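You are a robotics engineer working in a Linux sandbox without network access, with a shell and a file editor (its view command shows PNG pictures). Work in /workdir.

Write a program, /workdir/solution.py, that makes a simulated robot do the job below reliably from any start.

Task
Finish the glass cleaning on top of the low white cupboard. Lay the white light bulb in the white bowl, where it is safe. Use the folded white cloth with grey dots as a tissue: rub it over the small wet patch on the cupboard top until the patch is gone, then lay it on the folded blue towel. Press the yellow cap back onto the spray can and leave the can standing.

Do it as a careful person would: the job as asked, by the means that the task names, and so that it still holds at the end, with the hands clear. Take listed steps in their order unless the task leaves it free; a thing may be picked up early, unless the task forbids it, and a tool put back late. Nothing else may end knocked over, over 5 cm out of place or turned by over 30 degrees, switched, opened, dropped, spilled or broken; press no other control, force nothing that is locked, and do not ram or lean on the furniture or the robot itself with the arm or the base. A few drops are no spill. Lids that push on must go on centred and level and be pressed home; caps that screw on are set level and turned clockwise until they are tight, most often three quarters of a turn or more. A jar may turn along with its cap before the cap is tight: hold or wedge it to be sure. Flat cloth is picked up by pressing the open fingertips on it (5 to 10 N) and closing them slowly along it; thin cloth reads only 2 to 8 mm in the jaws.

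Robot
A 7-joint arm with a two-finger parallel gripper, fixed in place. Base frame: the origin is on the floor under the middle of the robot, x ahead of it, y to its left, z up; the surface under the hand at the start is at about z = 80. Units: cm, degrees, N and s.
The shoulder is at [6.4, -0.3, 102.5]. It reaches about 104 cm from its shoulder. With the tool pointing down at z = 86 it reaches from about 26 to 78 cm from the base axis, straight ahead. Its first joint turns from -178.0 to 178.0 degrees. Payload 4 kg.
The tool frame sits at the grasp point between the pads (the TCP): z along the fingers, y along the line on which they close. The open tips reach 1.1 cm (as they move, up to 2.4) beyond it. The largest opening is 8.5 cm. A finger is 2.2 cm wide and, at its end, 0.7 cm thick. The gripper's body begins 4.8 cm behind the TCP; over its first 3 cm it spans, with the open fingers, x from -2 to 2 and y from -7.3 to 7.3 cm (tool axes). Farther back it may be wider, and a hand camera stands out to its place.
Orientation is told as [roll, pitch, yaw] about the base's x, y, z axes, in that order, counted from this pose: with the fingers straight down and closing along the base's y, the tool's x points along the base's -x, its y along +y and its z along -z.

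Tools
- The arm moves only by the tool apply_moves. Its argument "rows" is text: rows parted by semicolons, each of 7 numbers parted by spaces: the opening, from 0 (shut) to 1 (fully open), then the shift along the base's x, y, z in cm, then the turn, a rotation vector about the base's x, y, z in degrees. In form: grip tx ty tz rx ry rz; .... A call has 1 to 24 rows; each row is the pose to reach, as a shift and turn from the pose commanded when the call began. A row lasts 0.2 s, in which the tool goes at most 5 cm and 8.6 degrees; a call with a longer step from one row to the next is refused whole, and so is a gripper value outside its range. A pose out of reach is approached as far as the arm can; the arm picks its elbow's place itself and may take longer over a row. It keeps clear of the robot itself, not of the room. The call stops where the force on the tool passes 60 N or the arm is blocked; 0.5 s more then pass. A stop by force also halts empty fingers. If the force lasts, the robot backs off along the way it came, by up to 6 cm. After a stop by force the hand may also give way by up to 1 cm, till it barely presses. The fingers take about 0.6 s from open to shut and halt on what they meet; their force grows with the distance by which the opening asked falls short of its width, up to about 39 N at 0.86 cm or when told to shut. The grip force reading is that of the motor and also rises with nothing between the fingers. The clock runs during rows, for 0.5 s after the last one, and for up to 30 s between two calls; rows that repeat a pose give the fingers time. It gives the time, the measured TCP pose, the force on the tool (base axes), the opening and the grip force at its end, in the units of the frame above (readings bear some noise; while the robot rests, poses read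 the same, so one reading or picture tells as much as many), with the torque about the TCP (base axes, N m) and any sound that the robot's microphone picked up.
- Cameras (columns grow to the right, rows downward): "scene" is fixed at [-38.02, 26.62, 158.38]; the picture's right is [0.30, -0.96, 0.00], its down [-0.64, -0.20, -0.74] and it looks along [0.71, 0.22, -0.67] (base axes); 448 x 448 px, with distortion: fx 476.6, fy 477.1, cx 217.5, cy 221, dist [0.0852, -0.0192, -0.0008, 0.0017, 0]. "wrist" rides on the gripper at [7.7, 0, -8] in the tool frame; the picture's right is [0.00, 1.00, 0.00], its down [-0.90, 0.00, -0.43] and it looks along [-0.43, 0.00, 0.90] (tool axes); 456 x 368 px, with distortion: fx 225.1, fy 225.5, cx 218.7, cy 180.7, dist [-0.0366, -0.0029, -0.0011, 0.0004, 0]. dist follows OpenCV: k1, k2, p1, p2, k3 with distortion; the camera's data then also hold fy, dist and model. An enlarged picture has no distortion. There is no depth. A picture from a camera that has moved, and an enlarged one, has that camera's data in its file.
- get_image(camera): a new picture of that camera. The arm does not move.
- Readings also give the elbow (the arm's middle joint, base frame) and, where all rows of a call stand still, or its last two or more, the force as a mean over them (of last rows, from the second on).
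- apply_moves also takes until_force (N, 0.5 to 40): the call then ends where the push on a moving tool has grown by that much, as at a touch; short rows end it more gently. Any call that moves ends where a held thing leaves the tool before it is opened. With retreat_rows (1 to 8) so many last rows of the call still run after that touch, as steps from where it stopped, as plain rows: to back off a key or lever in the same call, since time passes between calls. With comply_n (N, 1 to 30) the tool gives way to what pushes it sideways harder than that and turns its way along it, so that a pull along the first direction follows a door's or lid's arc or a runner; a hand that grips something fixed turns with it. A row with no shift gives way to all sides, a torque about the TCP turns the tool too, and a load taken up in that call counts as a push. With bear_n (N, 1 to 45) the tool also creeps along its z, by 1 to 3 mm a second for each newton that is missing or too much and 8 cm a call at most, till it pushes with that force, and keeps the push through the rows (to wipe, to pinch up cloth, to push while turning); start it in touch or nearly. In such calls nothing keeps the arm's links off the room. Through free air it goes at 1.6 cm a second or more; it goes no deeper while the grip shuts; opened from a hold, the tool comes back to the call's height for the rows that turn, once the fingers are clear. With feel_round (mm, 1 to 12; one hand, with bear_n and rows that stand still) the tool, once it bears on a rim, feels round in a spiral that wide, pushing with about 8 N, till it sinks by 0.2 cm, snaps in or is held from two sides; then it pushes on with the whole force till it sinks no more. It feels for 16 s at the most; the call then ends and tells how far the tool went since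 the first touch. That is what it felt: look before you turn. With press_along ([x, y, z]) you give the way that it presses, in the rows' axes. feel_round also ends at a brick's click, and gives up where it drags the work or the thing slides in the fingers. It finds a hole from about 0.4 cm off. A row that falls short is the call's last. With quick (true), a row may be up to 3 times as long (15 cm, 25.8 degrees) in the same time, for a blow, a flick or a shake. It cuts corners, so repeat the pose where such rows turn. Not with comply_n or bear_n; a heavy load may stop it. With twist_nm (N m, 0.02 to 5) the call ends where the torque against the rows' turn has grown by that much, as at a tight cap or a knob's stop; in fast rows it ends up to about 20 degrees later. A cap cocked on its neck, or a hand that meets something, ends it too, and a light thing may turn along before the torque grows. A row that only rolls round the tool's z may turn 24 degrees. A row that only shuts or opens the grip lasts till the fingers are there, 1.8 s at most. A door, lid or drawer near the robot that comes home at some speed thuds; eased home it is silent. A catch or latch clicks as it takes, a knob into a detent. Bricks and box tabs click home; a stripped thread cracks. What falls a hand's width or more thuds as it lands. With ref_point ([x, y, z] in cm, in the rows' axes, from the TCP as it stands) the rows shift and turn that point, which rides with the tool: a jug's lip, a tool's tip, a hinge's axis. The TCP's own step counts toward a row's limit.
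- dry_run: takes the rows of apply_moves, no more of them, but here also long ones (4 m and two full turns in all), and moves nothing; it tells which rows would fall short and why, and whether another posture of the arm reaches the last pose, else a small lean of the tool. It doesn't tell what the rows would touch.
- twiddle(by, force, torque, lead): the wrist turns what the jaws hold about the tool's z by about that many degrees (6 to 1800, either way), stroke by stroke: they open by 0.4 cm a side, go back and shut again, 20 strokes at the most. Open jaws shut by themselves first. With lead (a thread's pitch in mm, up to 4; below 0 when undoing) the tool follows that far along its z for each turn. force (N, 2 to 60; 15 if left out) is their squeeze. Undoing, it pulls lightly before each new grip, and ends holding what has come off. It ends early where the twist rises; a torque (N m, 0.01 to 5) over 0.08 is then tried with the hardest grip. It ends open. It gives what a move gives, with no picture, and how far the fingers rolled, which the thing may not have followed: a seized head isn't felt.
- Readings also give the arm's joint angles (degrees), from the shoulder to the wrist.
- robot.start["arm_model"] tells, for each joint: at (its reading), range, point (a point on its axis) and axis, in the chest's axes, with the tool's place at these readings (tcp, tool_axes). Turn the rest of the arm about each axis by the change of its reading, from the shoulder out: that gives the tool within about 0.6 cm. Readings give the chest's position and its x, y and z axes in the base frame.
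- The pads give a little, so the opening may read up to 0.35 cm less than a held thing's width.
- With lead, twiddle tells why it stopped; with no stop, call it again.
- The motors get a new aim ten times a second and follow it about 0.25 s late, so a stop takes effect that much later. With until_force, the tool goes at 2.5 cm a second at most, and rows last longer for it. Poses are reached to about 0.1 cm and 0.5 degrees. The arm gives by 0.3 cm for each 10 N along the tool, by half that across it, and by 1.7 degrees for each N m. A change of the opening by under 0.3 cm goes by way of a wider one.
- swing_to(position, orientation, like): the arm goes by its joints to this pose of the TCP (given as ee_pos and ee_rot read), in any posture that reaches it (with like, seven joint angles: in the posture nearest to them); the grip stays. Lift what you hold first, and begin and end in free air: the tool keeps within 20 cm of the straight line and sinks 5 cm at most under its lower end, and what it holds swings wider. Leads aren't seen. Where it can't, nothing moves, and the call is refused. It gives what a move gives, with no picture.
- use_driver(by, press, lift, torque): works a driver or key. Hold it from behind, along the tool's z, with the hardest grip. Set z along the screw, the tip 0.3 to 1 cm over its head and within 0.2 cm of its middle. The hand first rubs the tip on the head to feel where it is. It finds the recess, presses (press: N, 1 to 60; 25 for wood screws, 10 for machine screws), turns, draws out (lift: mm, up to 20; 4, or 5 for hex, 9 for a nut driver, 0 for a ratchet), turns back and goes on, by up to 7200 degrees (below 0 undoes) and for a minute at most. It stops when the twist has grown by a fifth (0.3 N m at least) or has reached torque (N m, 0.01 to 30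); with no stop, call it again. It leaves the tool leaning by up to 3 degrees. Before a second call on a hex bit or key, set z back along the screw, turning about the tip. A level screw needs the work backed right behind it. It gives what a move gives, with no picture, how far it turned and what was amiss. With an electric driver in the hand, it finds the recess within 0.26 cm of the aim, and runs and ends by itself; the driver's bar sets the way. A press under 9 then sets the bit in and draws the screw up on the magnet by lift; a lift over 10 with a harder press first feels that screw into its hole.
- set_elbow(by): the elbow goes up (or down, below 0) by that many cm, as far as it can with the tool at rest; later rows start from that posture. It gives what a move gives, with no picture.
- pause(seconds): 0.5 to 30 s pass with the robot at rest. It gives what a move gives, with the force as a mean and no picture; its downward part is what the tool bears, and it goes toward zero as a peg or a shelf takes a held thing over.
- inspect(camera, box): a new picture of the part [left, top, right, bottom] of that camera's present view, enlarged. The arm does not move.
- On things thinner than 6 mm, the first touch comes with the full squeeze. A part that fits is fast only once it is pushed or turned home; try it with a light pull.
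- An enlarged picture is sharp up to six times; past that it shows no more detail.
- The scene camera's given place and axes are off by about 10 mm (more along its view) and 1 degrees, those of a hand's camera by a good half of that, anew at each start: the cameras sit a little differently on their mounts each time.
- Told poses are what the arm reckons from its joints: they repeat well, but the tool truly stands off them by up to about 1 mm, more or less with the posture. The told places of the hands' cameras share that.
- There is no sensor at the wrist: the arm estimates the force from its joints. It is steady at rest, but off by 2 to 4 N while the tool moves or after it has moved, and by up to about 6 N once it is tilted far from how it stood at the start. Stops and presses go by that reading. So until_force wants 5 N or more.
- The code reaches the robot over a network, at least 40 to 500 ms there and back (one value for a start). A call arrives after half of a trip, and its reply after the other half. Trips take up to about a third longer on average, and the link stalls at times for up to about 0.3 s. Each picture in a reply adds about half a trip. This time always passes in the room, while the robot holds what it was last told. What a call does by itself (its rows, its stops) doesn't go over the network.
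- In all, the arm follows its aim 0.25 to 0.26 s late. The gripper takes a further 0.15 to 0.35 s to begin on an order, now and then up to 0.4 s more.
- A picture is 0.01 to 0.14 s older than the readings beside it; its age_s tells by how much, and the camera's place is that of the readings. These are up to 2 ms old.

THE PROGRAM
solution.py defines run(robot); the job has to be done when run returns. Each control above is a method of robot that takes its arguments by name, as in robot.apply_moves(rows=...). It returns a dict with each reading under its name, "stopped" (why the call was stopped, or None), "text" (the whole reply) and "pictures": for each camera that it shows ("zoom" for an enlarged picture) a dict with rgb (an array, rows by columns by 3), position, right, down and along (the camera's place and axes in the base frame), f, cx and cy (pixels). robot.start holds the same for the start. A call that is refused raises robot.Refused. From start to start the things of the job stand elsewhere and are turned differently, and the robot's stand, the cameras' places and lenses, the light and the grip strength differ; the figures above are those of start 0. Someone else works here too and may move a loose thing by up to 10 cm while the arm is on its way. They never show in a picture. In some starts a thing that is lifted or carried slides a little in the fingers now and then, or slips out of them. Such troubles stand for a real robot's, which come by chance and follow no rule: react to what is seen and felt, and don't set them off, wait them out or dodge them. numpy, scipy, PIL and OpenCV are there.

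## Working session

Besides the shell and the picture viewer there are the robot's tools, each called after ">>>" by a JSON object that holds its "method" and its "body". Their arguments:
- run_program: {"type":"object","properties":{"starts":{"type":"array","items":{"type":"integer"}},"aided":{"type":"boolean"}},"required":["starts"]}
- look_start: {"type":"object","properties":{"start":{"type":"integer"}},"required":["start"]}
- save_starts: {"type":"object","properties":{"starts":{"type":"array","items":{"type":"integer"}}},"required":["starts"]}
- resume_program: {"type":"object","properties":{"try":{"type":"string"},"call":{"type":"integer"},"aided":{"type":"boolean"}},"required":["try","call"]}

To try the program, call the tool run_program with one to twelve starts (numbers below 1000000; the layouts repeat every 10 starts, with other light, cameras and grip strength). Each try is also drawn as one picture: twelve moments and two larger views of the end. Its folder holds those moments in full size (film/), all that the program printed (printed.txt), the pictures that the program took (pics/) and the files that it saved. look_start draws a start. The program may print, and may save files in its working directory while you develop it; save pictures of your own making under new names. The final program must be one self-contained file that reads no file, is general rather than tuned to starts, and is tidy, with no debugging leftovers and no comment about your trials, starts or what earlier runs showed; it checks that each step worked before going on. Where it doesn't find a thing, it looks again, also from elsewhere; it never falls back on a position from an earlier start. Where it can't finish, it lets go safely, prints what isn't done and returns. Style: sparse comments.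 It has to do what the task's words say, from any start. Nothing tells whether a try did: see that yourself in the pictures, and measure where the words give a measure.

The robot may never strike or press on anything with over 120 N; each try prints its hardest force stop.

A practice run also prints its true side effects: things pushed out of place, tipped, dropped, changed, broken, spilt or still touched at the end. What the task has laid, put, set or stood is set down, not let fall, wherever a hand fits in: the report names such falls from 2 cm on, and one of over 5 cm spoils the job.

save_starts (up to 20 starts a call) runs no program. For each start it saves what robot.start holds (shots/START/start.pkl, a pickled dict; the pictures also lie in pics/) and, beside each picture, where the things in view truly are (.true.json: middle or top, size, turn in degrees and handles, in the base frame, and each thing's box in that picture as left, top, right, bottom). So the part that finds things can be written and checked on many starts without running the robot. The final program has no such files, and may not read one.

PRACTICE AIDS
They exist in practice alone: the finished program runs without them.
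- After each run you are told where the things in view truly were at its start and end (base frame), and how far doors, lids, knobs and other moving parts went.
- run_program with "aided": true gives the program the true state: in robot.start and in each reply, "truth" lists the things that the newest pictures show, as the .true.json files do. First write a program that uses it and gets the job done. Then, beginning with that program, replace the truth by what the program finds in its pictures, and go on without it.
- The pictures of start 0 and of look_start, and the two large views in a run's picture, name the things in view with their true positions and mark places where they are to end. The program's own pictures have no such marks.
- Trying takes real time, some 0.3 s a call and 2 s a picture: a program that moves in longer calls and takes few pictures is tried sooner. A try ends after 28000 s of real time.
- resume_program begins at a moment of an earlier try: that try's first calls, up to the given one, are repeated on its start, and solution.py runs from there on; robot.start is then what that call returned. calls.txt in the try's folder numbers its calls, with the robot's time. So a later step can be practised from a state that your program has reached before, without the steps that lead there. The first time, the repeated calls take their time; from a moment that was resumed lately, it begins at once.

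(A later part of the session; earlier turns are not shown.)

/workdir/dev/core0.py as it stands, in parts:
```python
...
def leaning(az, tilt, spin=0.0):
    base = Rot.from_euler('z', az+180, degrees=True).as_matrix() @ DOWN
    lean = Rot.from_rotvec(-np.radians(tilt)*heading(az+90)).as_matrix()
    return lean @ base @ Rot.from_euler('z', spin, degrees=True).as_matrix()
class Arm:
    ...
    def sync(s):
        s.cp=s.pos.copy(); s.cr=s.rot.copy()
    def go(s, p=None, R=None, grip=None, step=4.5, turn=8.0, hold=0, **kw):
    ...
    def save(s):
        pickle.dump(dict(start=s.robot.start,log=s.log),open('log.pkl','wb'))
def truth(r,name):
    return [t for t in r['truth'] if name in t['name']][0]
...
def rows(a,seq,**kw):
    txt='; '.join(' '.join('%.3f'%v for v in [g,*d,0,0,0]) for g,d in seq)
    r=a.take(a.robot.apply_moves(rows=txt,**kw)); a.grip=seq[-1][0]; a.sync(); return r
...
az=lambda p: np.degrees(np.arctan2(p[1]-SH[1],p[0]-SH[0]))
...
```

View /workdir/tmp/a.png

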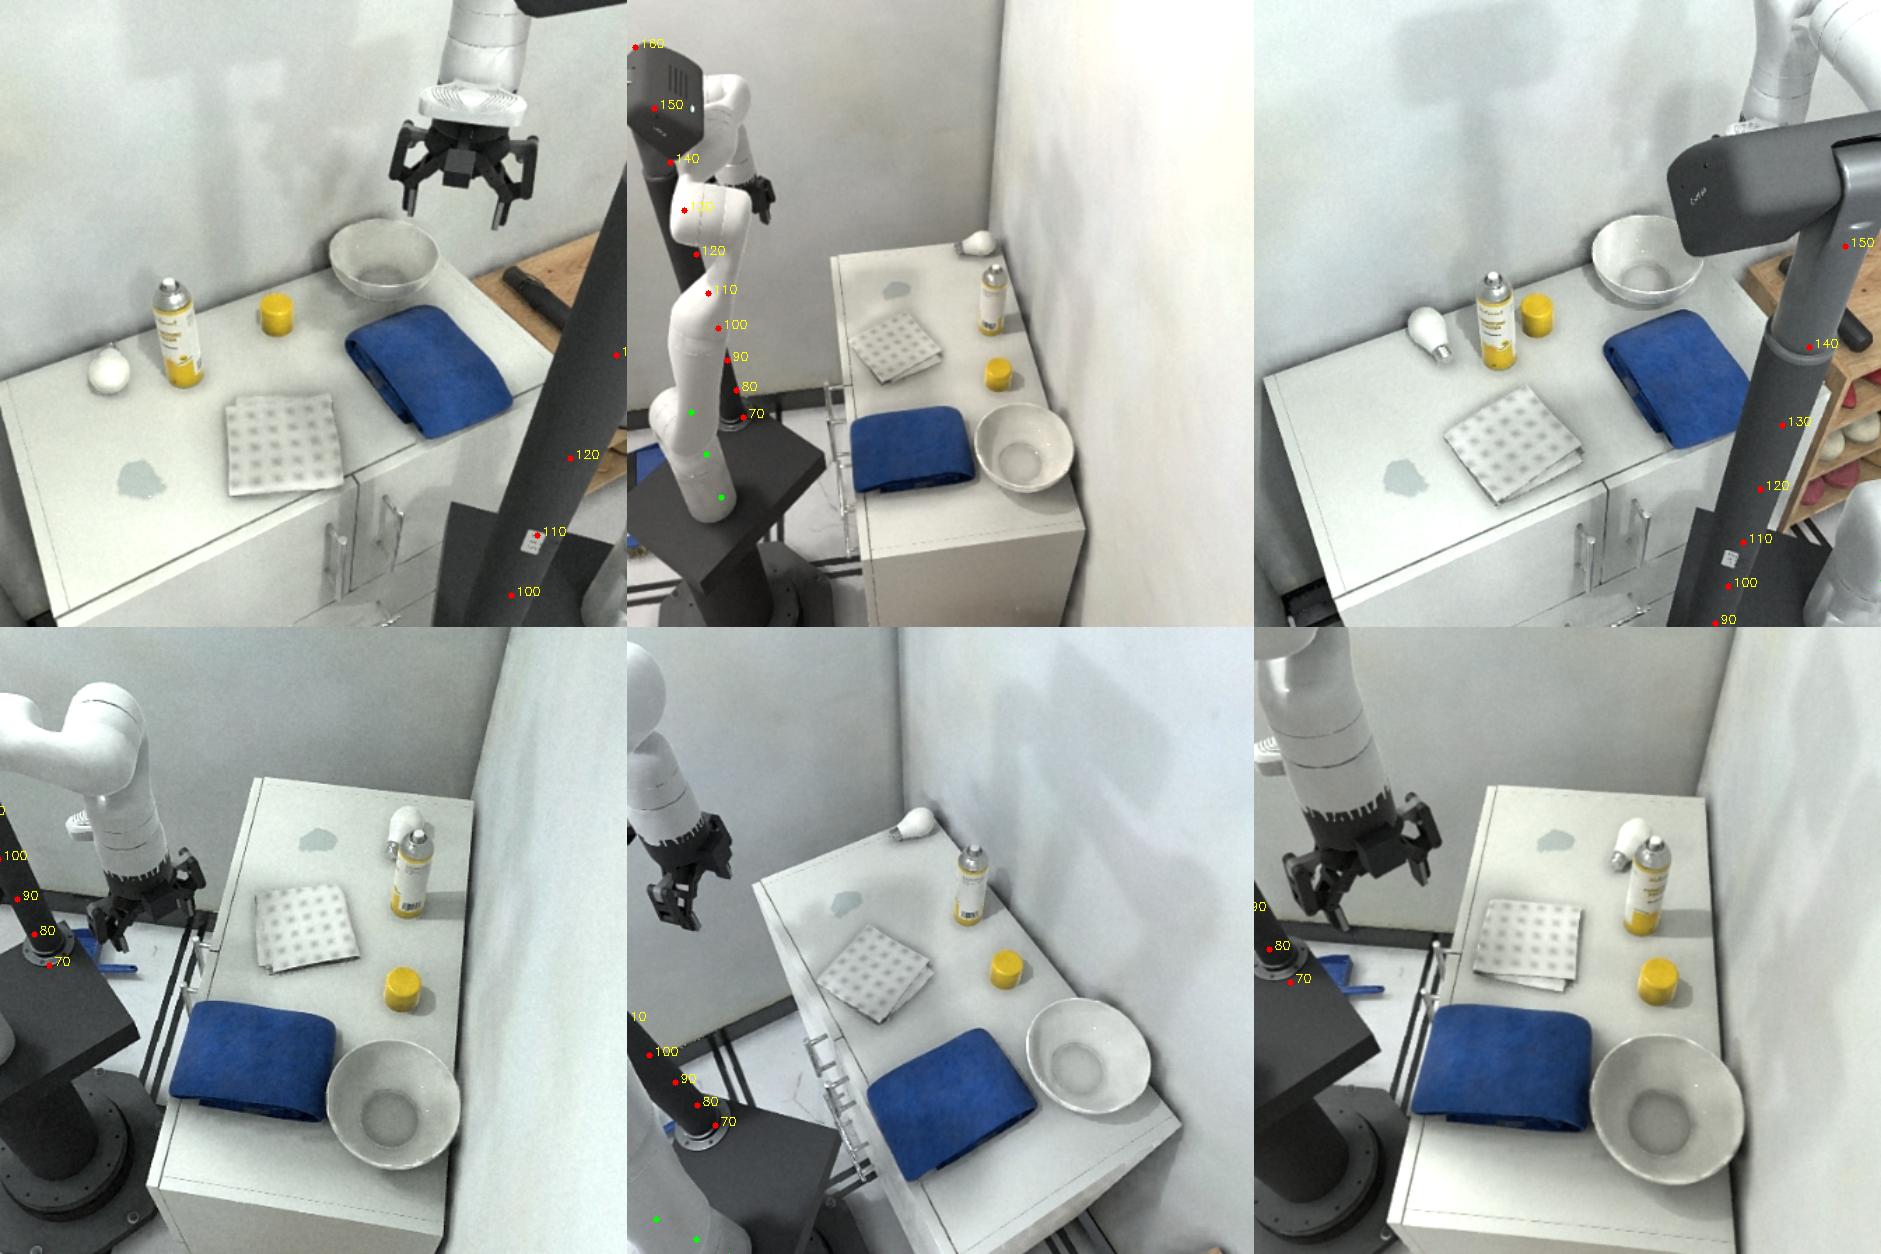

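```bash
cd /workdir && for r in 004_start6 005_start0 006_start0 007_start0 008_start6 009_start6 010_start6; do echo == $r; cut -c1-210 runs/$r/printed.txt | head -24; done; cat dev/e3.py | head -50
```

```text
== 004_start6
 2.4 [30.02, 39.95, 104.04] [-0.2, 24.7, -6.7] F [0.2, 0.0, 0.3] M [0.13, -0.06, -0.25] w 8.51 0.2 q [43.9, 32.5, -4.1, 68.4, -17.6, 94.1, 126.7] None {'mean force': [0.03, 0.19, 0.35]}
 5.3 [30.02, 39.94, 104.04] [-0.2, 24.7, -6.7] F [0.0, -0.1, 0.5] M [0.15, -0.09, -0.25] w 0.0 30.1 q [43.9, 32.5, -4.1, 68.4, -17.6, 94.1, 126.7] None {'mean force': [0.11, -0.03, 0.53]}
 9.7 [29.98, 40.0, 104.02] [-24.9, -0.1, -96.6] F [0.0, -0.3, 0.3] M [0.08, -0.03, -0.22] w 8.51 0.0 q [55.1, 32.6, 16.5, 69.1, -26.7, 97.1, 44.4] None {'mean force': [0.12, -0.29, 0.42]}
 12.3 [29.98, 40.0, 104.03] [-24.9, -0.1, -96.6] F [-0.3, -0.3, 0.3] M [0.07, -0.07, -0.23] w 6.8 0.1 q [55.1, 32.5, 16.5, 69.1, -26.7, 97.1, 44.4] None {'mean force': [-0.07, -0.2, 0.28]}
 14.8 [29.98, 40.0, 104.03] [-24.9, -0.1, -96.6] F [-0.5, 0.1, 0.4] M [0.04, -0.12, -0.21] w 5.51 0.1 q [55.1, 32.5, 16.5, 69.1, -26.7, 97.1, 44.4] None {'mean force': [-0.35, -0.01, 0.35]}
 17.7 [29.98, 40.0, 104.03] [-24.9, -0.1, -96.6] F [-0.2, 0.0, 0.3] M [0.08, -0.08, -0.21] w 0.0 30.1 q [55.1, 32.5, 16.5, 69.1, -26.7, 97.1, 44.4] None {'mean force': [-0.33, 0.07, 0.33]}
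== 005_start0
above 6.3 [14.82, 46.11, 84.54] [0.1, -0.1, -68.1] F [-0.2, -0.7, -0.9] M [0.12, -0.07, 0.19] w 8.53 0.1 q [81.8, 34.8, 4.2, 98.5, -3.1, 46.9, 35.6] None {}
bear 7.8 [14.85, 46.19, 83.05] [0.1, 0.0, -68.1] F [-1.3, 1.5, 4.6] M [-0.26, -0.24, 0.12] w 8.53 1.3 q [81.6, 36.3, 3.9, 99.1, -3.2, 44.7, 35.7] None {'mean force': [-0.86, 0.6, 0.82]}
closed 21.9 [14.81, 46.22, 84.37] [0.1, 0.2, -67.9] F [-2.2, 1.2, 6.1] M [-0.04, -0.19, 0.18] w 0.0 0.0 q [81.2, 34.9, 3.4, 98.6, -2.7, 46.4, 35.6] None {'mean force': [-1.64, 0.48, 7.73]}
  ! stopped in row 3: the held thing left the tool; the commanded pose is now the measured one [14.81 46.22 96.37] [14.86 46.2  85.64]
lift 23.1 [14.86, 46.2, 85.64] [0.2, 0.3, -67.9] F [-2.1, 1.9, 3.1] M [-0.05, -0.38, -0.03] w 0.0 31.5 q [80.8, 33.7, 2.8, 98.0, -2.2, 48.1, 35.1] stopped in row 3: the held thing left the tool; the commanded p
over 26.1 [3.82, 63.13, 85.81] [0.0, 0.1, -67.9] F [-0.8, 0.5, -1.4] M [-0.16, -0.19, 0.08] w 0.0 31.2 q [93.4, 53.1, 3.7, 57.4, -3.2, 69.6, 22.0] None {}
bear 27.7 [3.84, 63.1, 83.93] [-0.1, 0.0, -67.9] F [-1.9, 0.3, 1.7] M [-0.11, -0.21, 0.3] w 0.0 31.7 q [93.3, 54.3, 3.5, 58.5, -3.1, 67.4, 22.0] None {'mean force': [-1.35, 0.19, 0.38]}
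rub 33.2 [3.33, 63.13, 82.35] [-0.4, 0.1, -67.8] F [-5.0, -4.5, 6.0] M [0.06, -0.27, 0.01] w 0.0 31.2 q [92.9, 55.3, 1.8, 59.3, -2.0, 65.5, 21.2] None {}
lift 35.3 [3.81, 63.11, 95.86] [0.0, 0.1, -67.9] F [-2.3, -0.6, -1.0] M [0.25, -0.37, 0.17] w 0.0 31.3 q [92.3, 49.1, 1.2, 46.7, -0.9, 84.1, 20.7] None {}
tw 39.1 [33.72, 28.98, 98.88] [0.0, 0.2, -67.9] F [-1.3, 0.3, 0.0] M [-0.01, -0.18, 0.11] w 0.0 31.2 q [52.2, 15.8, 8.1, 99.0, -2.6, 65.4, 68.7] None {}
tw 40.9 [33.73, 29.05, 89.45] [-0.1, 0.0, -67.9] F [-1.7, -0.6, -1.6] M [0.11, -0.22, 0.24] w 0.0 31.1 q [50.9, 23.1, 6.4, 108.2, -3.4, 48.9, 69.3] None {}
bear 42.6 [33.71, 28.99, 88.5] [-0.1, 0.0, -67.9] F [-0.5, -0.5, -0.2] M [0.23, 0.09, 0.27] w 0.0 31.6 q [50.7, 24.0, 6.2, 109.2, -3.5, 47.1, 69.4] None {'mean force': [-0.64, 0.54, -0.68]}
open 46.8 [33.71, 28.99, 88.5] [-0.1, 0.0, -67.9] F [-0.1, -0.1, -0.3] M [0.08, 0.09, 0.24] w 8.47 0.1 q [50.7, 24.0, 6.2, 109.2, -3.5, 47.1, 69.4] None {'mean force': [-0.04, -0.24, 0.04]}
lift 48.8 [33.71, 28.93, 102.44] [0.0, 0.0, -67.9] F [-0.6, 0.0, -1.5] M [0.07, -0.18, 0.27] w 8.47 0.0 q [50.1, 14.0, 5.3, 94.4, -1.4, 71.6, 67.5] None {}
== 006_start0
bear 9.4 [14.86, 46.16, 83.07] [0.0, 0.1, -68.1] F [-0.9, -1.8, 10.9] M [-0.32, -0.01, 0.24] w 8.57 1.6 q [81.3, 36.2, 3.5, 99.3, -3.1, 44.5, 35.7] None {'mean force': [-0.97, -1.3, 8.66]}
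closed 11.7 [14.66, 46.21, 84.23] [-0.6, 0.1, -68.0] F [-0.6, 0.2, -0.5] M [0.01, -0.05, -0.15] w 4.25 0.0 q [80.9, 35.2, 3.0, 98.3, -3.2, 46.8, 35.8] stopped in row 2: the held thing left the tool; the command
lift 13.2 [14.64, 46.28, 90.25] [-0.3, 0.4, -68.0] F [-1.9, 1.2, -1.7] M [-0.17, -0.37, 0.13] w 0.0 30.6 q [80.8, 29.9, 2.8, 94.4, -2.2, 55.5, 34.9] None {}
{'name': 'folded cleaning cloth', 'centre': [15.0, 46.2, 81.0], 'size': [16.1, 16.8, 2.0], 'yaw': 112.0, 'tilt': 0, 'foot_top_z': [79.9, 82.1]}
bear 20.4 [14.97, 46.25, 83.08] [0.1, -0.1, 22.1] F [-2.5, 0.9, 7.0] M [-0.46, -0.41, 0.12] w 8.57 0.7 q [67.3, 38.0, -17.8, 98.4, 15.2, 45.8, 109.9] None {'mean force': [-2.23, 0.92, 5.74]}
closed 23.1 [15.1, 46.24, 84.16] [-0.3, 0.0, 22.1] F [-1.7, 0.4, 1.2] M [0.12, -0.23, 0.21] w 4.59 0.2 q [66.9, 37.2, -18.3, 97.4, 14.9, 48.1, 110.3] stopped in row 5: the held thing left the tool; the commande
lift 24.6 [15.12, 46.2, 90.25] [-0.1, 0.0, 22.1] F [0.1, 1.9, -1.4] M [-0.26, -0.03, 0.14] w 0.0 28.7 q [65.2, 32.1, -20.8, 93.5, 13.1, 57.0, 111.9] None {}
{'name': 'folded cleaning cloth', 'centre': [14.9, 46.6, 81.0], 'size': [16.1, 16.8, 2.0], 'yaw': 112.0, 'tilt': 0, 'foot_top_z': [79.9, 82.1]}
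bear 29.6 [14.91, 46.59, 83.07] [0.0, -0.1, 22.1] F [-2.4, -1.8, 8.7] M [-0.19, -0.37, 0.24] w 8.57 1.3 q [67.3, 38.4, -18.1, 97.7, 15.5, 46.3, 109.6] None {'mean force': [-2.3, -1.55, 8.45]}
closed 31.7 [15.04, 46.49, 84.25] [-0.4, -0.2, 22.1] F [-1.2, -0.6, 1.9] M [0.04, -0.03, 0.07] w 4.22 0.0 q [67.1, 37.4, -18.5, 97.0, 15.4, 48.4, 109.7] stopped in row 2: the held thing left the tool; the comma
lift 33.2 [15.05, 46.54, 90.23] [-0.1, -0.3, 22.2] F [-1.1, -1.5, -2.3] M [0.19, -0.29, 0.04] w 0.0 28.9 q [65.4, 32.4, -21.0, 93.0, 13.5, 57.1, 111.4] None {}
{'name': 'folded cleaning cloth', 'centre': [14.8, 47.0, 81.0], 'size': [16.1, 16.8, 2.0], 'yaw': 112.0, 'tilt': 0, 'foot_top_z': [79.9, 82.1]}
bear 38.2 [14.83, 47.08, 83.04] [0.0, -0.1, 22.0] F [-3.2, -2.1, 17.0] M [-0.48, -0.26, 0.2] w 8.57 0.5 q [67.7, 38.9, -18.0, 96.7, 15.6, 46.8, 109.3] None {'mean force': [-2.32, -2.6, 15.45]}
closed 41.5 [14.79, 47.36, 84.3] [0.0, -0.3, 21.9] F [-0.1, -0.3, -0.3] M [0.04, -0.05, 0.09] w 3.43 0.1 q [67.6, 37.9, -18.6, 95.6, 15.5, 48.8, 109.2] stopped in row 6: the held thing left the tool; the comman
lift 43.0 [14.85, 47.35, 90.32] [0.1, -0.4, 21.9] F [0.5, 0.1, -0.2] M [0.01, 0.04, 0.2] w 0.0 30.8 q [66.0, 33.0, -20.9, 91.6, 13.7, 57.6, 110.7] None {}
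{'name': 'folded cleaning cloth', 'centre': [14.7, 47.3, 81.0], 'size': [16.1, 16.8, 2.0], 'yaw': 112.0, 'tilt': 0, 'foot_top_z': [79.9, 82.1]}
bear 50.2 [14.74, 47.37, 83.06] [0.0, 0.1, -67.9] F [-2.3, -2.0, 17.7] M [-0.19, -0.1, 0.34] w 8.57 1.5 q [80.4, 37.4, 1.5, 96.7, -1.4, 45.8, 33.9] None {'mean force': [-2.1, -1.69, 15.35]}
closed 53.3 [14.85, 47.61, 84.34] [0.1, 0.1, -67.8] F [-1.0, -1.2, 0.2] M [0.09, -0.09, 0.18] w 3.37 0.3 q [80.3, 36.4, 1.4, 95.7, -1.0, 47.8, 33.7] stopped in row 6: the held thing left the tool; the commanded
lift 54.8 [14.87, 47.62, 90.32] [0.2, 0.2, -67.8] F [-1.5, 1.0, -1.4] M [-0.09, -0.34, 0.0] w 0.0 31.2 q [79.9, 31.4, 0.9, 91.6, -0.5, 56.8, 33.3] None {}
{'name': 'folded cleaning cloth', 'centre': [14.8, 47.4, 81.0], 'size': [16.1, 16.8, 2.0], 'yaw': 112.0, 'tilt': 0, 'foot_top_z': [79.9, 82.1]}
== 007_start0
bear 8.8 [14.84, 46.17, 83.86] [0.0, 0.2, -45.1] F [-0.8, 0.1, 7.1] M [-0.05, -0.19, 0.19] w 5.98 1.3 q [78.8, 35.5, -0.1, 98.7, -0.1, 45.7, 56.1] None {'mean force': [-0.81, 0.07, 5.58]}
drag 13.4 [4.02, 63.32, 83.87] [0.1, 0.0, -45.0] F [1.4, -1.1, 6.4] M [-0.11, 0.08, 0.16] w 5.98 1.4 q [91.5, 54.7, -0.5, 57.8, 0.5, 67.5, 43.0] None {}
{'name': 'folded cleaning cloth', 'centre': [7.0, 57.9, 81.0], 'size': [16.1, 16.8, 2.0], 'yaw': 106.0, 'tilt': 0, 'foot_top_z': [79.9, 82.1]}
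rub 19.0 [3.48, 63.39, 83.57] [-0.4, 0.4, -44.9] F [-4.7, -0.5, 6.9] M [-0.19, -0.11, 0.07] w 6.12 2.7 q [90.9, 55.0, -2.4, 57.8, 1.5, 67.2, 42.3] None {}
drag 23.5 [12.38, 49.85, 83.64] [0.3, 0.4, -44.8] F [-5.6, 4.3, 6.1] M [-0.21, -0.58, 0.17] w 6.09 1.7 q [79.7, 38.9, -4.4, 92.4, 3.5, 48.3, 49.7] None {}
{'name': 'folded cleaning cloth', 'centre': [15.7, 43.4, 81.0], 'size': [16.1, 16.8, 2.0], 'yaw': 91.0, 'tilt': 0, 'foot_top_z': [79.9, 82.1]}
down 27.6 [8.98, 49.5, 81.86] [-0.3, -0.4, -44.0] F [-1.9, 0.2, 1.3] M [-0.09, -0.2, 0.23] w 8.53 0.0 q [83.1, 40.5, -5.3, 93.5, 4.9, 46.7, 45.5] None {}
closed 31.0 [8.9, 49.47, 82.18] [0.0, -0.2, -44.0] F [-2.5, -0.2, 5.6] M [0.02, -0.18, 0.03] w 4.25 2.4 q [83.2, 40.0, -5.3, 93.8, 4.9, 46.5, 45.3] None {'mean force': [-1.62, 0.21, 1.38]}
lift 33.0 [8.95, 49.43, 87.89] [0.0, -0.4, -44.0] F [-0.4, -0.5, -2.0] M [0.17, 0.03, 0.01] w 4.15 0.1 q [82.6, 35.1, -6.3, 90.4, 4.8, 55.1, 45.4] None {}
{'name': 'folded cleaning cloth', 'centre': [16.9, 42.2, 81.0], 'size': [16.1, 16.8, 2.0], 'yaw': 92.0, 'tilt': 0, 'foot_top_z': [79.9, 82.1]}
down 36.5 [23.99, 35.91, 81.97] [-0.4, -0.3, -43.4] F [-1.4, 0.7, -0.7] M [-0.19, -0.3, 0.15] w 8.53 0.1 q [60.9, 31.6, -3.4, 112.5, 3.4, 36.4, 70.1] None {}
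closed 40.2 [24.1, 36.02, 82.2] [0.0, -0.3, -43.4] F [0.4, 0.3, 1.8] M [0.21, -0.04, 0.19] w 4.28 1.3 q [60.8, 31.3, -3.4, 112.5, 3.5, 36.4, 70.0] None {'mean force': [-1.31, 0.7, 0.42]}
lift 42.0 [23.98, 35.95, 88.0] [-0.3, -0.3, -43.3] F [-1.8, -0.1, -1.2] M [0.28, -0.23, -0.01] w 4.28 0.0 q [59.9, 25.0, -4.8, 108.7, 3.1, 46.7, 70.3] None {}
{'name': 'folded cleaning cloth', 'centre': [16.1, 43.0, 81.0], 'size': [16.1, 16.8, 2.0], 'yaw': 92.0, 'tilt': 0, 'foot_top_z': [79.9, 82.1]}
== 008_start6
135 0.7 4 0.5 hand [-7.1  7.1 -0. ] cloth [-5.1  5.   0. ] ratio 0.71 -1.0 [1.2, -0.8, 3.6] 83.9
135 0.7 7 0.5 hand [ 6.9 -6.9  0. ] cloth [ 5.9 -5.5  0. ] ratio 0.81 2.0 [-2.2, 1.1, 6.5] 83.92
135 0.7 14 0.5 hand [-6.7  7.  -0.1] cloth [-5.7  6.   0. ] ratio 0.83 -2.0 [3.3, -4.6, 11.8] 83.83
  ! stopped in row 1: the held thing left the tool; the commanded pose is now the measured one [16.19 58.89 86.33] [15.8  58.87 85.22]
135 0.7 22 0.5 hand [ 6.8 -6.6 -1.9] cloth [ 5.5 -6.   0. ] ratio 0.81 -1.0 [-3.5, 3.2, 12.8] 81.93
  ! stopped in row 1: the held thing left the tool; the commanded pose is now the measured one [24.09 51.3  84.43] [24.29 50.71 83.41]
135 0.7 14 2 hand [-7.1  7.  -0. ] cloth [-4.6  5.1  0. ] ratio 0.69 -1.0 [-0.3, -3.7, 11.6] 83.88
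  ! stopped in row 1: the held thing left the tool; the commanded pose is now the measured one [15.67 58.73 86.38] [15.65 58.66 85.12]
135 0.7 7 2 hand [ 7.  -6.8 -0. ] cloth [ 4.  -4.4  0. ] ratio 0.59 3.0 [-3.6, 2.0, 9.2] 83.86
135 0 7 0.5 hand [-7.1  7.   0. ] cloth [-3.7  3.8  0. ] ratio 0.53 0.0 [0.9, -1.6, 5.9] 84.41
135 0 14 0.5 hand [ 6.9 -6.7  0. ] cloth [ 5.8 -5.2  0. ] ratio 0.78 -4.0 [-5.1, 1.5, 17.0] 84.41
  ! None [25.46 49.3  86.91] [25.7  48.87 86.03]
45 0.7 7 0.5 hand [-6.8  7.1  0. ] cloth [-3.8  3.9  0. ] ratio 0.54 -4.0 [3.1, -3.3, 8.2] 83.9
45 0.7 14 0.5 hand [ 6.9 -6.7 -0. ] cloth [ 4.4 -4.4  0.1] ratio 0.62 3.0 [-4.0, 1.5, 15.3] 83.85
  ! stopped in row 1: the held thing left the tool; the commanded pose is now the measured one [27.57 47.86 86.35] [27.74 47.44 85.14]
135 1 10 1 hand [-6.7  7.  -0.2] cloth [-5.2  5.7  0. ] ratio 0.77 0.0 [1.9, -2.9, 8.7] 82.85
  ! stopped in row 1: the held thing left the tool; the commanded pose is now the measured one [18.45 56.95 85.35] [18.09 57.03 84.15]
135 0.3 10 1 hand [ 6.9 -6.8 -0. ] cloth [ 5.  -4.8  0. ] ratio 0.69 -1.0 [-3.5, 2.1, 7.2] 84.39
== 009_start6
cloth [14.75 21.33 81.  ] 51.0
cloth [14.47 34.91 81.  ] 46.0
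cloth [14.47 39.58 81.  ] 44.0
cloth [14.54 41.06 81.  ] 43.0
cloth [ 7.19 40.5  81.  ] 44.0
cloth [ 4.71 40.29 80.8 ] 44.0
turned 64.1 [-10.0, 46.7, 92.0] [82.1, 0.0, -45.0] F [1.1, -2.2, -1.3] M [0.32, -0.45, -0.05] w 5.13 0.0 q [132.2, 59.0, -21.5, 104.1, 85.1, 102.4, -73.8] None {}
front 65.8 [-8.66, 48.11, 81.37] [82.1, 0.0, -45.0] F [0.9, -2.4, 0.6] M [0.08, -0.19, -0.02] w 6.0 0.1 q [134.0, 72.0, -14.3, 99.5, 87.4, 96.2, -81.8] None {'mean force': [0.89, -2.41, -0.05]}
in 67.8 [-3.65, 53.1, 81.39] [82.1, 0.0, -45.0] F [-0.5, -2.3, 0.0] M [0.06, -0.23, -0.16] w 6.0 0.1 q [127.5, 71.2, -10.6, 100.6, 94.3, 91.4, -80.9] None {}
shut 69.9 [-3.73, 53.07, 81.45] [82.2, 0.1, -44.9] F [-0.8, -1.7, 2.4] M [0.08, -0.19, -0.16] w 2.01 36.9 q [127.6, 71.2, -10.5, 100.7, 94.3, 91.5, -80.9] None {'mean force': [-0.62, -1.87, 1.48]}
[ 4.5  40.07 81.3 ] {'name': 'folded cleaning cloth', 'centre': [1.6, 58.3, 81.3], 'size': [16.1, 16.8, 2.0], 'yaw': 90.0, 'tilt': 3, 'foot_top_z': [79.7, 82.9]}
lift 72.4 [-3.63, 53.06, 91.35] [82.0, 0.0, -45.0] F [1.2, -2.4, -0.3] M [0.16, -0.24, -0.25] w 2.01 36.6 q [126.5, 57.6, -12.3, 106.1, 92.5, 91.7, -72.7] None {}
[ 2.09 40.07 86.  ] {'name': 'folded cleaning cloth', 'centre': [-0.1, 56.6, 86.0], 'size': [16.1, 16.8, 2.0], 'yaw': 92.0, 'tilt': 33, 'foot_top_z': [79.0, 93.0]}
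[ 0.00707107 -4.60217375  5.69516872]
over 76.6 [32.19, 34.7, 91.98] [84.0, -0.1, -115.3] F [0.2, -2.5, 0.7] M [0.27, -0.15, -0.06] w 2.05 37.4 q [92.1, 58.7, 0.5, 98.9, 62.4, 94.0, -69.9] None {}
[12.35 -1.72 89.  ] {'name': 'folded cleaning cloth', 'centre': [36.7, 34.3, 89.0], 'size': [16.1, 16.8, 2.0], 'yaw': 22.0, 'tilt': 33, 'foot_top_z': [84.6, 93.4]}
  ! stopped in row 11: the force on the tool changed by as much as was asked; the commanded pose now lies on the row's line, as far along as the tool got [32.1  34.68 85.  ] [32.09 34.73 88.73]
down 79.8 [32.09, 34.73, 88.73] [84.2, 0.0, -115.2] F [1.4, -1.6, 3.0] M [0.2, -0.41, -0.15] w 2.05 36.3 q [92.4, 63.0, 0.6, 97.7, 62.1, 92.7, -72.7] stopped in row 11: the force on the tool changed by as much 
[12.28 -2.21 86.7 ] {'name': 'folded cleaning cloth', 'centre': [37.0, 33.9, 86.7], 'size': [16.1, 16.8, 2.0], 'yaw': 19.0, 'tilt': 18, 'foot_top_z': [82.8, 90.6]}
open 81.3 [32.18, 34.66, 89.75] [84.2, 0.0, -115.2] F [0.4, -1.3, -0.1] M [0.23, -0.36, -0.25] w 3.46 0.3 q [92.3, 61.7, 0.7, 98.3, 62.3, 92.9, -72.0] None {'mean force': [0.27, -1.33, 0.28]}
[12.35 -2.28 87.2 ] {'name': 'folded cleaning cloth', 'centre': [37.1, 33.9, 87.2], 'size': [16.1, 16.8, 2.0], 'yaw': 19.0, 'tilt': 23, 'foot_top_z': [83.7, 90.8]}
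back 83.7 [24.85, 38.06, 89.68] [84.2, 0.0, -115.1] F [1.3, -1.7, 1.0] M [0.32, -0.27, -0.18] w 3.46 0.1 q [98.9, 64.0, -1.6, 89.3, 56.5, 100.5, -68.7] None {}
[12.21 -2.28 86.8 ] {'name': 'folded cleaning cloth', 'centre': [37.0, 33.8, 86.8], 'size': [16.1, 16.8, 2.0], 'yaw': 18.0, 'tilt': 20, 'foot_top_z': [83.1, 90.5]} [11.15 -3.06 82.7 ]
== 010_start6
lift 74.1 [-3.69, 53.1, 103.36] [81.9, 0.1, -45.0] F [0.2, -2.8, -1.1] M [0.17, -0.34, -0.13] w 2.01 36.5 q [131.3, 41.2, -5.1, 106.5, 87.4, 86.1, -57.6] None {}
{'name': 'folded cleaning cloth', 'centre': [-0.3, 56.7, 97.9], 'size': [16.1, 16.8, 2.0], 'yaw': 92.0, 'tilt': 34, 'foot_top_z': [90.8, 105.0]}
{'name': 'folded cleaning cloth', 'centre': [9.6, 51.9, 97.8], 'size': [16.1, 16.8, 2.0], 'yaw': 56.0, 'tilt': 34, 'foot_top_z': [90.7, 104.9]}
{'name': 'folded cleaning cloth', 'centre': [16.9, 45.6, 97.8], 'size': [16.1, 16.8, 2.0], 'yaw': 22.0, 'tilt': 35, 'foot_top_z': [90.6, 105.0]}
{'name': 'folded cleaning cloth', 'centre': [13.8, 46.9, 96.1], 'size': [16.1, 16.8, 2.0], 'yaw': 34.0, 'tilt': 69, 'foot_top_z': [85.1, 107.0]}
{'name': 'folded cleaning cloth', 'centre': [11.7, 46.9, 95.9], 'size': [16.1, 16.8, 2.0], 'yaw': 34.0, 'tilt': 92, 'foot_top_z': [84.2, 107.6]}
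def run(robot):
    a=Arm(robot); st=robot.start; sc=st['pictures']['scene']
    cl=np.array(truth(st,'cloth')['centre']); cy=truth(st,'cloth')['yaw']
    a.go([*cl[:2],108],leaning(az(cl)+90,0))
    sg=1
    for yaw,g,F,step in ((135,0.7,4,0.5),(135,0.7,7,0.5),(135,0.7,14,0.5),(135,0.7,22,0.5),(135,0.7,14,2),(135,0.7,7,2),(135,0,7,0.5),(135,0,14,0.5),(45,0.7,7,0.5),(45,0.7,14,0.5),(135,1,10,1),(135,0.3,10,1)):
        R=leaning(yaw,0)
        t=truth(a.last,'cloth'); cl=np.array(t['centre'])
        a.go([*cl[:2],86],R,grip=g,hold=3); a.sync()
        a.go([*cl[:2],84.8 if g<0.9 else 83.8],R)
        rows(a,[(g,(0,0,0))]*8,bear_n=F)
        t=truth(a.last,'cloth'); p0=a.pos.copy()
        d=heading(135)*10*sg; sg=-sg; n=int(10/step)
        rows(a,[(g,d*(k+1)/n) for k in range(n)],bear_n=F)
        t2=truth(a.last,'cloth')
        print(yaw,g,F,step,'hand',(a.pos-p0).round(1),'cloth',(np.array(t2['centre'])-t['centre']).round(1),'ratio %.2f'%((np.array(t2['centre'])-t['centre'])@d/100),t2['yaw']-t['yaw'],a.last['wrist_force'],a.pos[2])
        a.go(a.cp+[0,0,2.5]); a.sync()
    a.save()
```

```bash
cd /workdir && cat > dev/e8.py <<'E'
def run(robot):
    a=Arm(robot); st=robot.start
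    cl=np.array(truth(st,'cloth')['centre'])
    a.go([*cl[:2],108],leaning(az(cl),0))
    for rel,off,F in ((0,0,7),(90,0,7),(0,2.7,7),(90,2.7,7),(45,0,7),(0,-4,10),(90,-4,10),(0,1.5,5),(90,-1.5,15)):
        t=truth(a.last,'cloth'); cl=np.array(t['centre'])
        yaw=t['yaw']+rel
        yaw=(yaw-az(cl)+90)%180-90+az(cl)
        R=leaning(yaw,0); p=cl+off*R[:,1]
        a.go([*p[:2],88],R,grip=1.0,hold=3); a.sync()
        a.go([*p[:2],83.6],R)
        rows(a,[(1.0,(0,0,0))]*8,bear_n=F)
        out=[]
        for k in range(6):
            g0=a.last['gripper_width']/8.5; g1=1-(k+1)/6
            r=rows(a,[(g,(0,0,0)) for g in np.linspace(min(g0,1),g1,4)[1:]]+[(g1,(0,0,0))]*2,bear_n=F)
            t=truth(a.last,'cloth'); out.append((r['gripper_width'],r['ee_pos'][2],r['wrist_force'][2],t['foot_top_z'][1],'S' if r['stopped'] else ''))
        a.go(a.cp+[0,0,6]); a.sync(); a.go([*a.cp[:2],90]); a.sync()
        print(rel,off,F,out,'after lift',a.last['gripper_width'],truth(a.last,'cloth'))
    a.save()
E
cat dev/core0.py dev/e8.py > solution.py
```

```text
(no output)
```

>>> {"method": "run_program", "body": {"starts": [6], "aided": true}}

```text
start 6: the program ran to its end; ended at 238 s after 100 calls; force stops 0; side effects: none; picture: runs/015_start6/film.png
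truly, at the start (base frame, cm): light bulb middle [16.5, 78.2, 82.9], turned 62.0 degrees; serving bowl middle [56.1, 43.4, 84.0], turned -135.0 degrees; folded cleaning cloth middle [22.1, 52.3, 81.0], turned 96.0 degrees; folded hand towel middle [36.8, 32.5, 82.7], turned -135.0 degrees; furniture polish can middle [30.2, 72.3, 89.7], turned 78.0 degrees; lid middle [41.0, 58.0, 82.6], turned -135.0 degrees
truly, at the end (base frame, cm): light bulb middle [16.5, 78.2, 82.9], turned 62.0 degrees; serving bowl middle [56.1, 43.4, 84.0], turned -135.0 degrees; folded cleaning cloth middle [24.1, 58.2, 81.0], turned 94.0 degrees; folded hand towel middle [36.8, 32.5, 82.7], turned -135.0 degrees; furniture polish can middle [30.2, 72.3, 89.7], turned 78.0 degrees; lid middle [41.0, 58.0, 82.6], turned -135.0 degrees; left low cupboard door middle [1.6, 52.3, 64.0], turned to 0.0 degrees (shut 0.0, open 108.0); right low cupboard door middle [29.6, 24.2, 64.0], turned to 0.0 degrees (shut 0.0, open 108.0)
truly, parts that move: left low cupboard door turns from 0 (shut) to 108 (open) degrees: 0 at the start, 0 to 0 on the way, 0 at the end; right low cupboard door turns from 0 (shut) to 108 (open) degrees: 0 at the start, 0 to 0 on the way, 0 at the end
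16.8, 2.0], 'yaw': 96.0, 'tilt': 0, 'foot_top_z': [79.9, 82.1]}
0 2.7 7 [(7.11, 83.61, 8.0, 82.1, ''), (6.08, 83.9, 1.3, 82.1, 'S'), (4.22, 84.25, 8.2, 82.1, ''), (2.74, 84.41, 7.8, 82.1, ''), (1.48, 84.45, 7.2, 82.1, ''), (0.0, 84.42, 7.5, 82.1, '')] after lift 0.0 {'name': 'folded cleaning cloth', 'centre': [22.1, 53.4, 81.0], 'size': [16.1, 16.8, 2.0], 'yaw': 96.0, 'tilt': 0, 'foot_top_z': [79.9, 82.1]}
90 2.7 7 [(7.41, 83.6, 0.1, 82.1, 'S'), (5.62, 83.99, 6.6, 82.1, ''), (4.33, 84.2, 5.9, 82.1, ''), (2.85, 84.39, 7.5, 82.1, ''), (1.33, 84.43, 0.6, 82.1, 'S'), (0.0, 84.41, 8.3, 82.1, '')] after lift 0.0 {'name': 'folded cleaning cloth', 'centre': [22.0, 54.6, 81.0], 'size': [16.1, 16.8, 2.0], 'yaw': 95.0, 'tilt': 0, 'foot_top_z': [79.9, 82.1]}
45 0 7 [(6.95, 83.64, 1.0, 82.1, 'S'), (5.59, 83.99, 6.9, 82.1, ''), (4.33, 84.24, 6.1, 82.3, ''), (2.93, 84.38, 7.0, 82.4, ''), (1.44, 84.44, 6.8, 82.1, ''), (0.0, 84.4, 6.6, 82.2, '')] after lift 0.0 {'name': 'folded cleaning cloth', 'centre': [23.0, 55.7, 81.0], 'size': [16.1, 16.8, 2.0], 'yaw': 96.0, 'tilt': 0, 'foot_top_z': [79.9, 82.1]}
0 -4 10 [(7.11, 83.75, 0.6, 82.1, 'S'), (5.59, 83.97, 1.1, 82.1, 'S'), (4.41, 84.2, 10.0, 82.2, ''), (2.74, 84.39, 0.1, 82.1, 'S'), (1.37, 84.44, 9.3, 82.1, ''), (0.0, 84.41, 9.6, 82.1, '')] after lift 0.0 {'name': 'folded cleaning cloth', 'centre': [24.5, 56.4, 81.0], 'size': [16.1, 16.8, 2.0], 'yaw': 95.0, 'tilt': 0, 'foot_top_z': [79.9, 82.1]}
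90 -4 10 [(7.18, 83.5, 10.1, 82.3, ''), (5.55, 84.03, 0.9, 82.1, 'S'), (4.33, 84.21, 9.7, 82.1, ''), (2.77, 84.4, 10.1, 82.1, ''), (1.44, 84.45, 10.0, 82.1, ''), (0.0, 84.42, 9.3, 85.5, '')] after lift 0.0 {'name': 'folded cleaning cloth', 'centre': [24.5, 57.2, 81.0], 'size': [16.1, 16.8, 2.0], 'yaw': 95.0, 'tilt': 0, 'foot_top_z': [79.9, 82.1]}
0 1.5 5 [(6.99, 83.64, 6.7, 82.2, ''), (5.62, 83.97, 4.8, 82.1, ''), (4.1, 84.24, 5.4, 82.1, ''), (2.85, 84.36, 4.0, 82.1, ''), (1.37, 84.45, 5.2, 82.4, ''), (0.0, 84.41, 4.5, 82.1, '')] after lift 0.0 {'name': 'folded cleaning cloth', 'centre': [24.1, 57.2, 81.0], 'size': [16.1, 16.8, 2.0], 'yaw': 94.0, 'tilt': 0, 'foot_top_z': [79.9, 82.1]}
90 -1.5 15 [(7.14, 83.61, 3.4, 82.1, 'S'), (5.85, 83.94, 15.7, 82.3, ''), (4.1, 84.26, 1.0, 82.1, 'S'), (2.89, 84.38, 14.6, 82.3, ''), (1.41, 84.45, 13.4, 82.2, ''), (0.84, 84.46, 1.5, 82.1, 'S')] after lift 0.0 {'name': 'folded cleaning cloth', 'centre': [24.1, 58.2, 81.0], 'size': [16.1, 16.8, 2.0], 'yaw': 94.0, 'tilt': 0, 'foot_top_z': [79.9, 82.1]}
```

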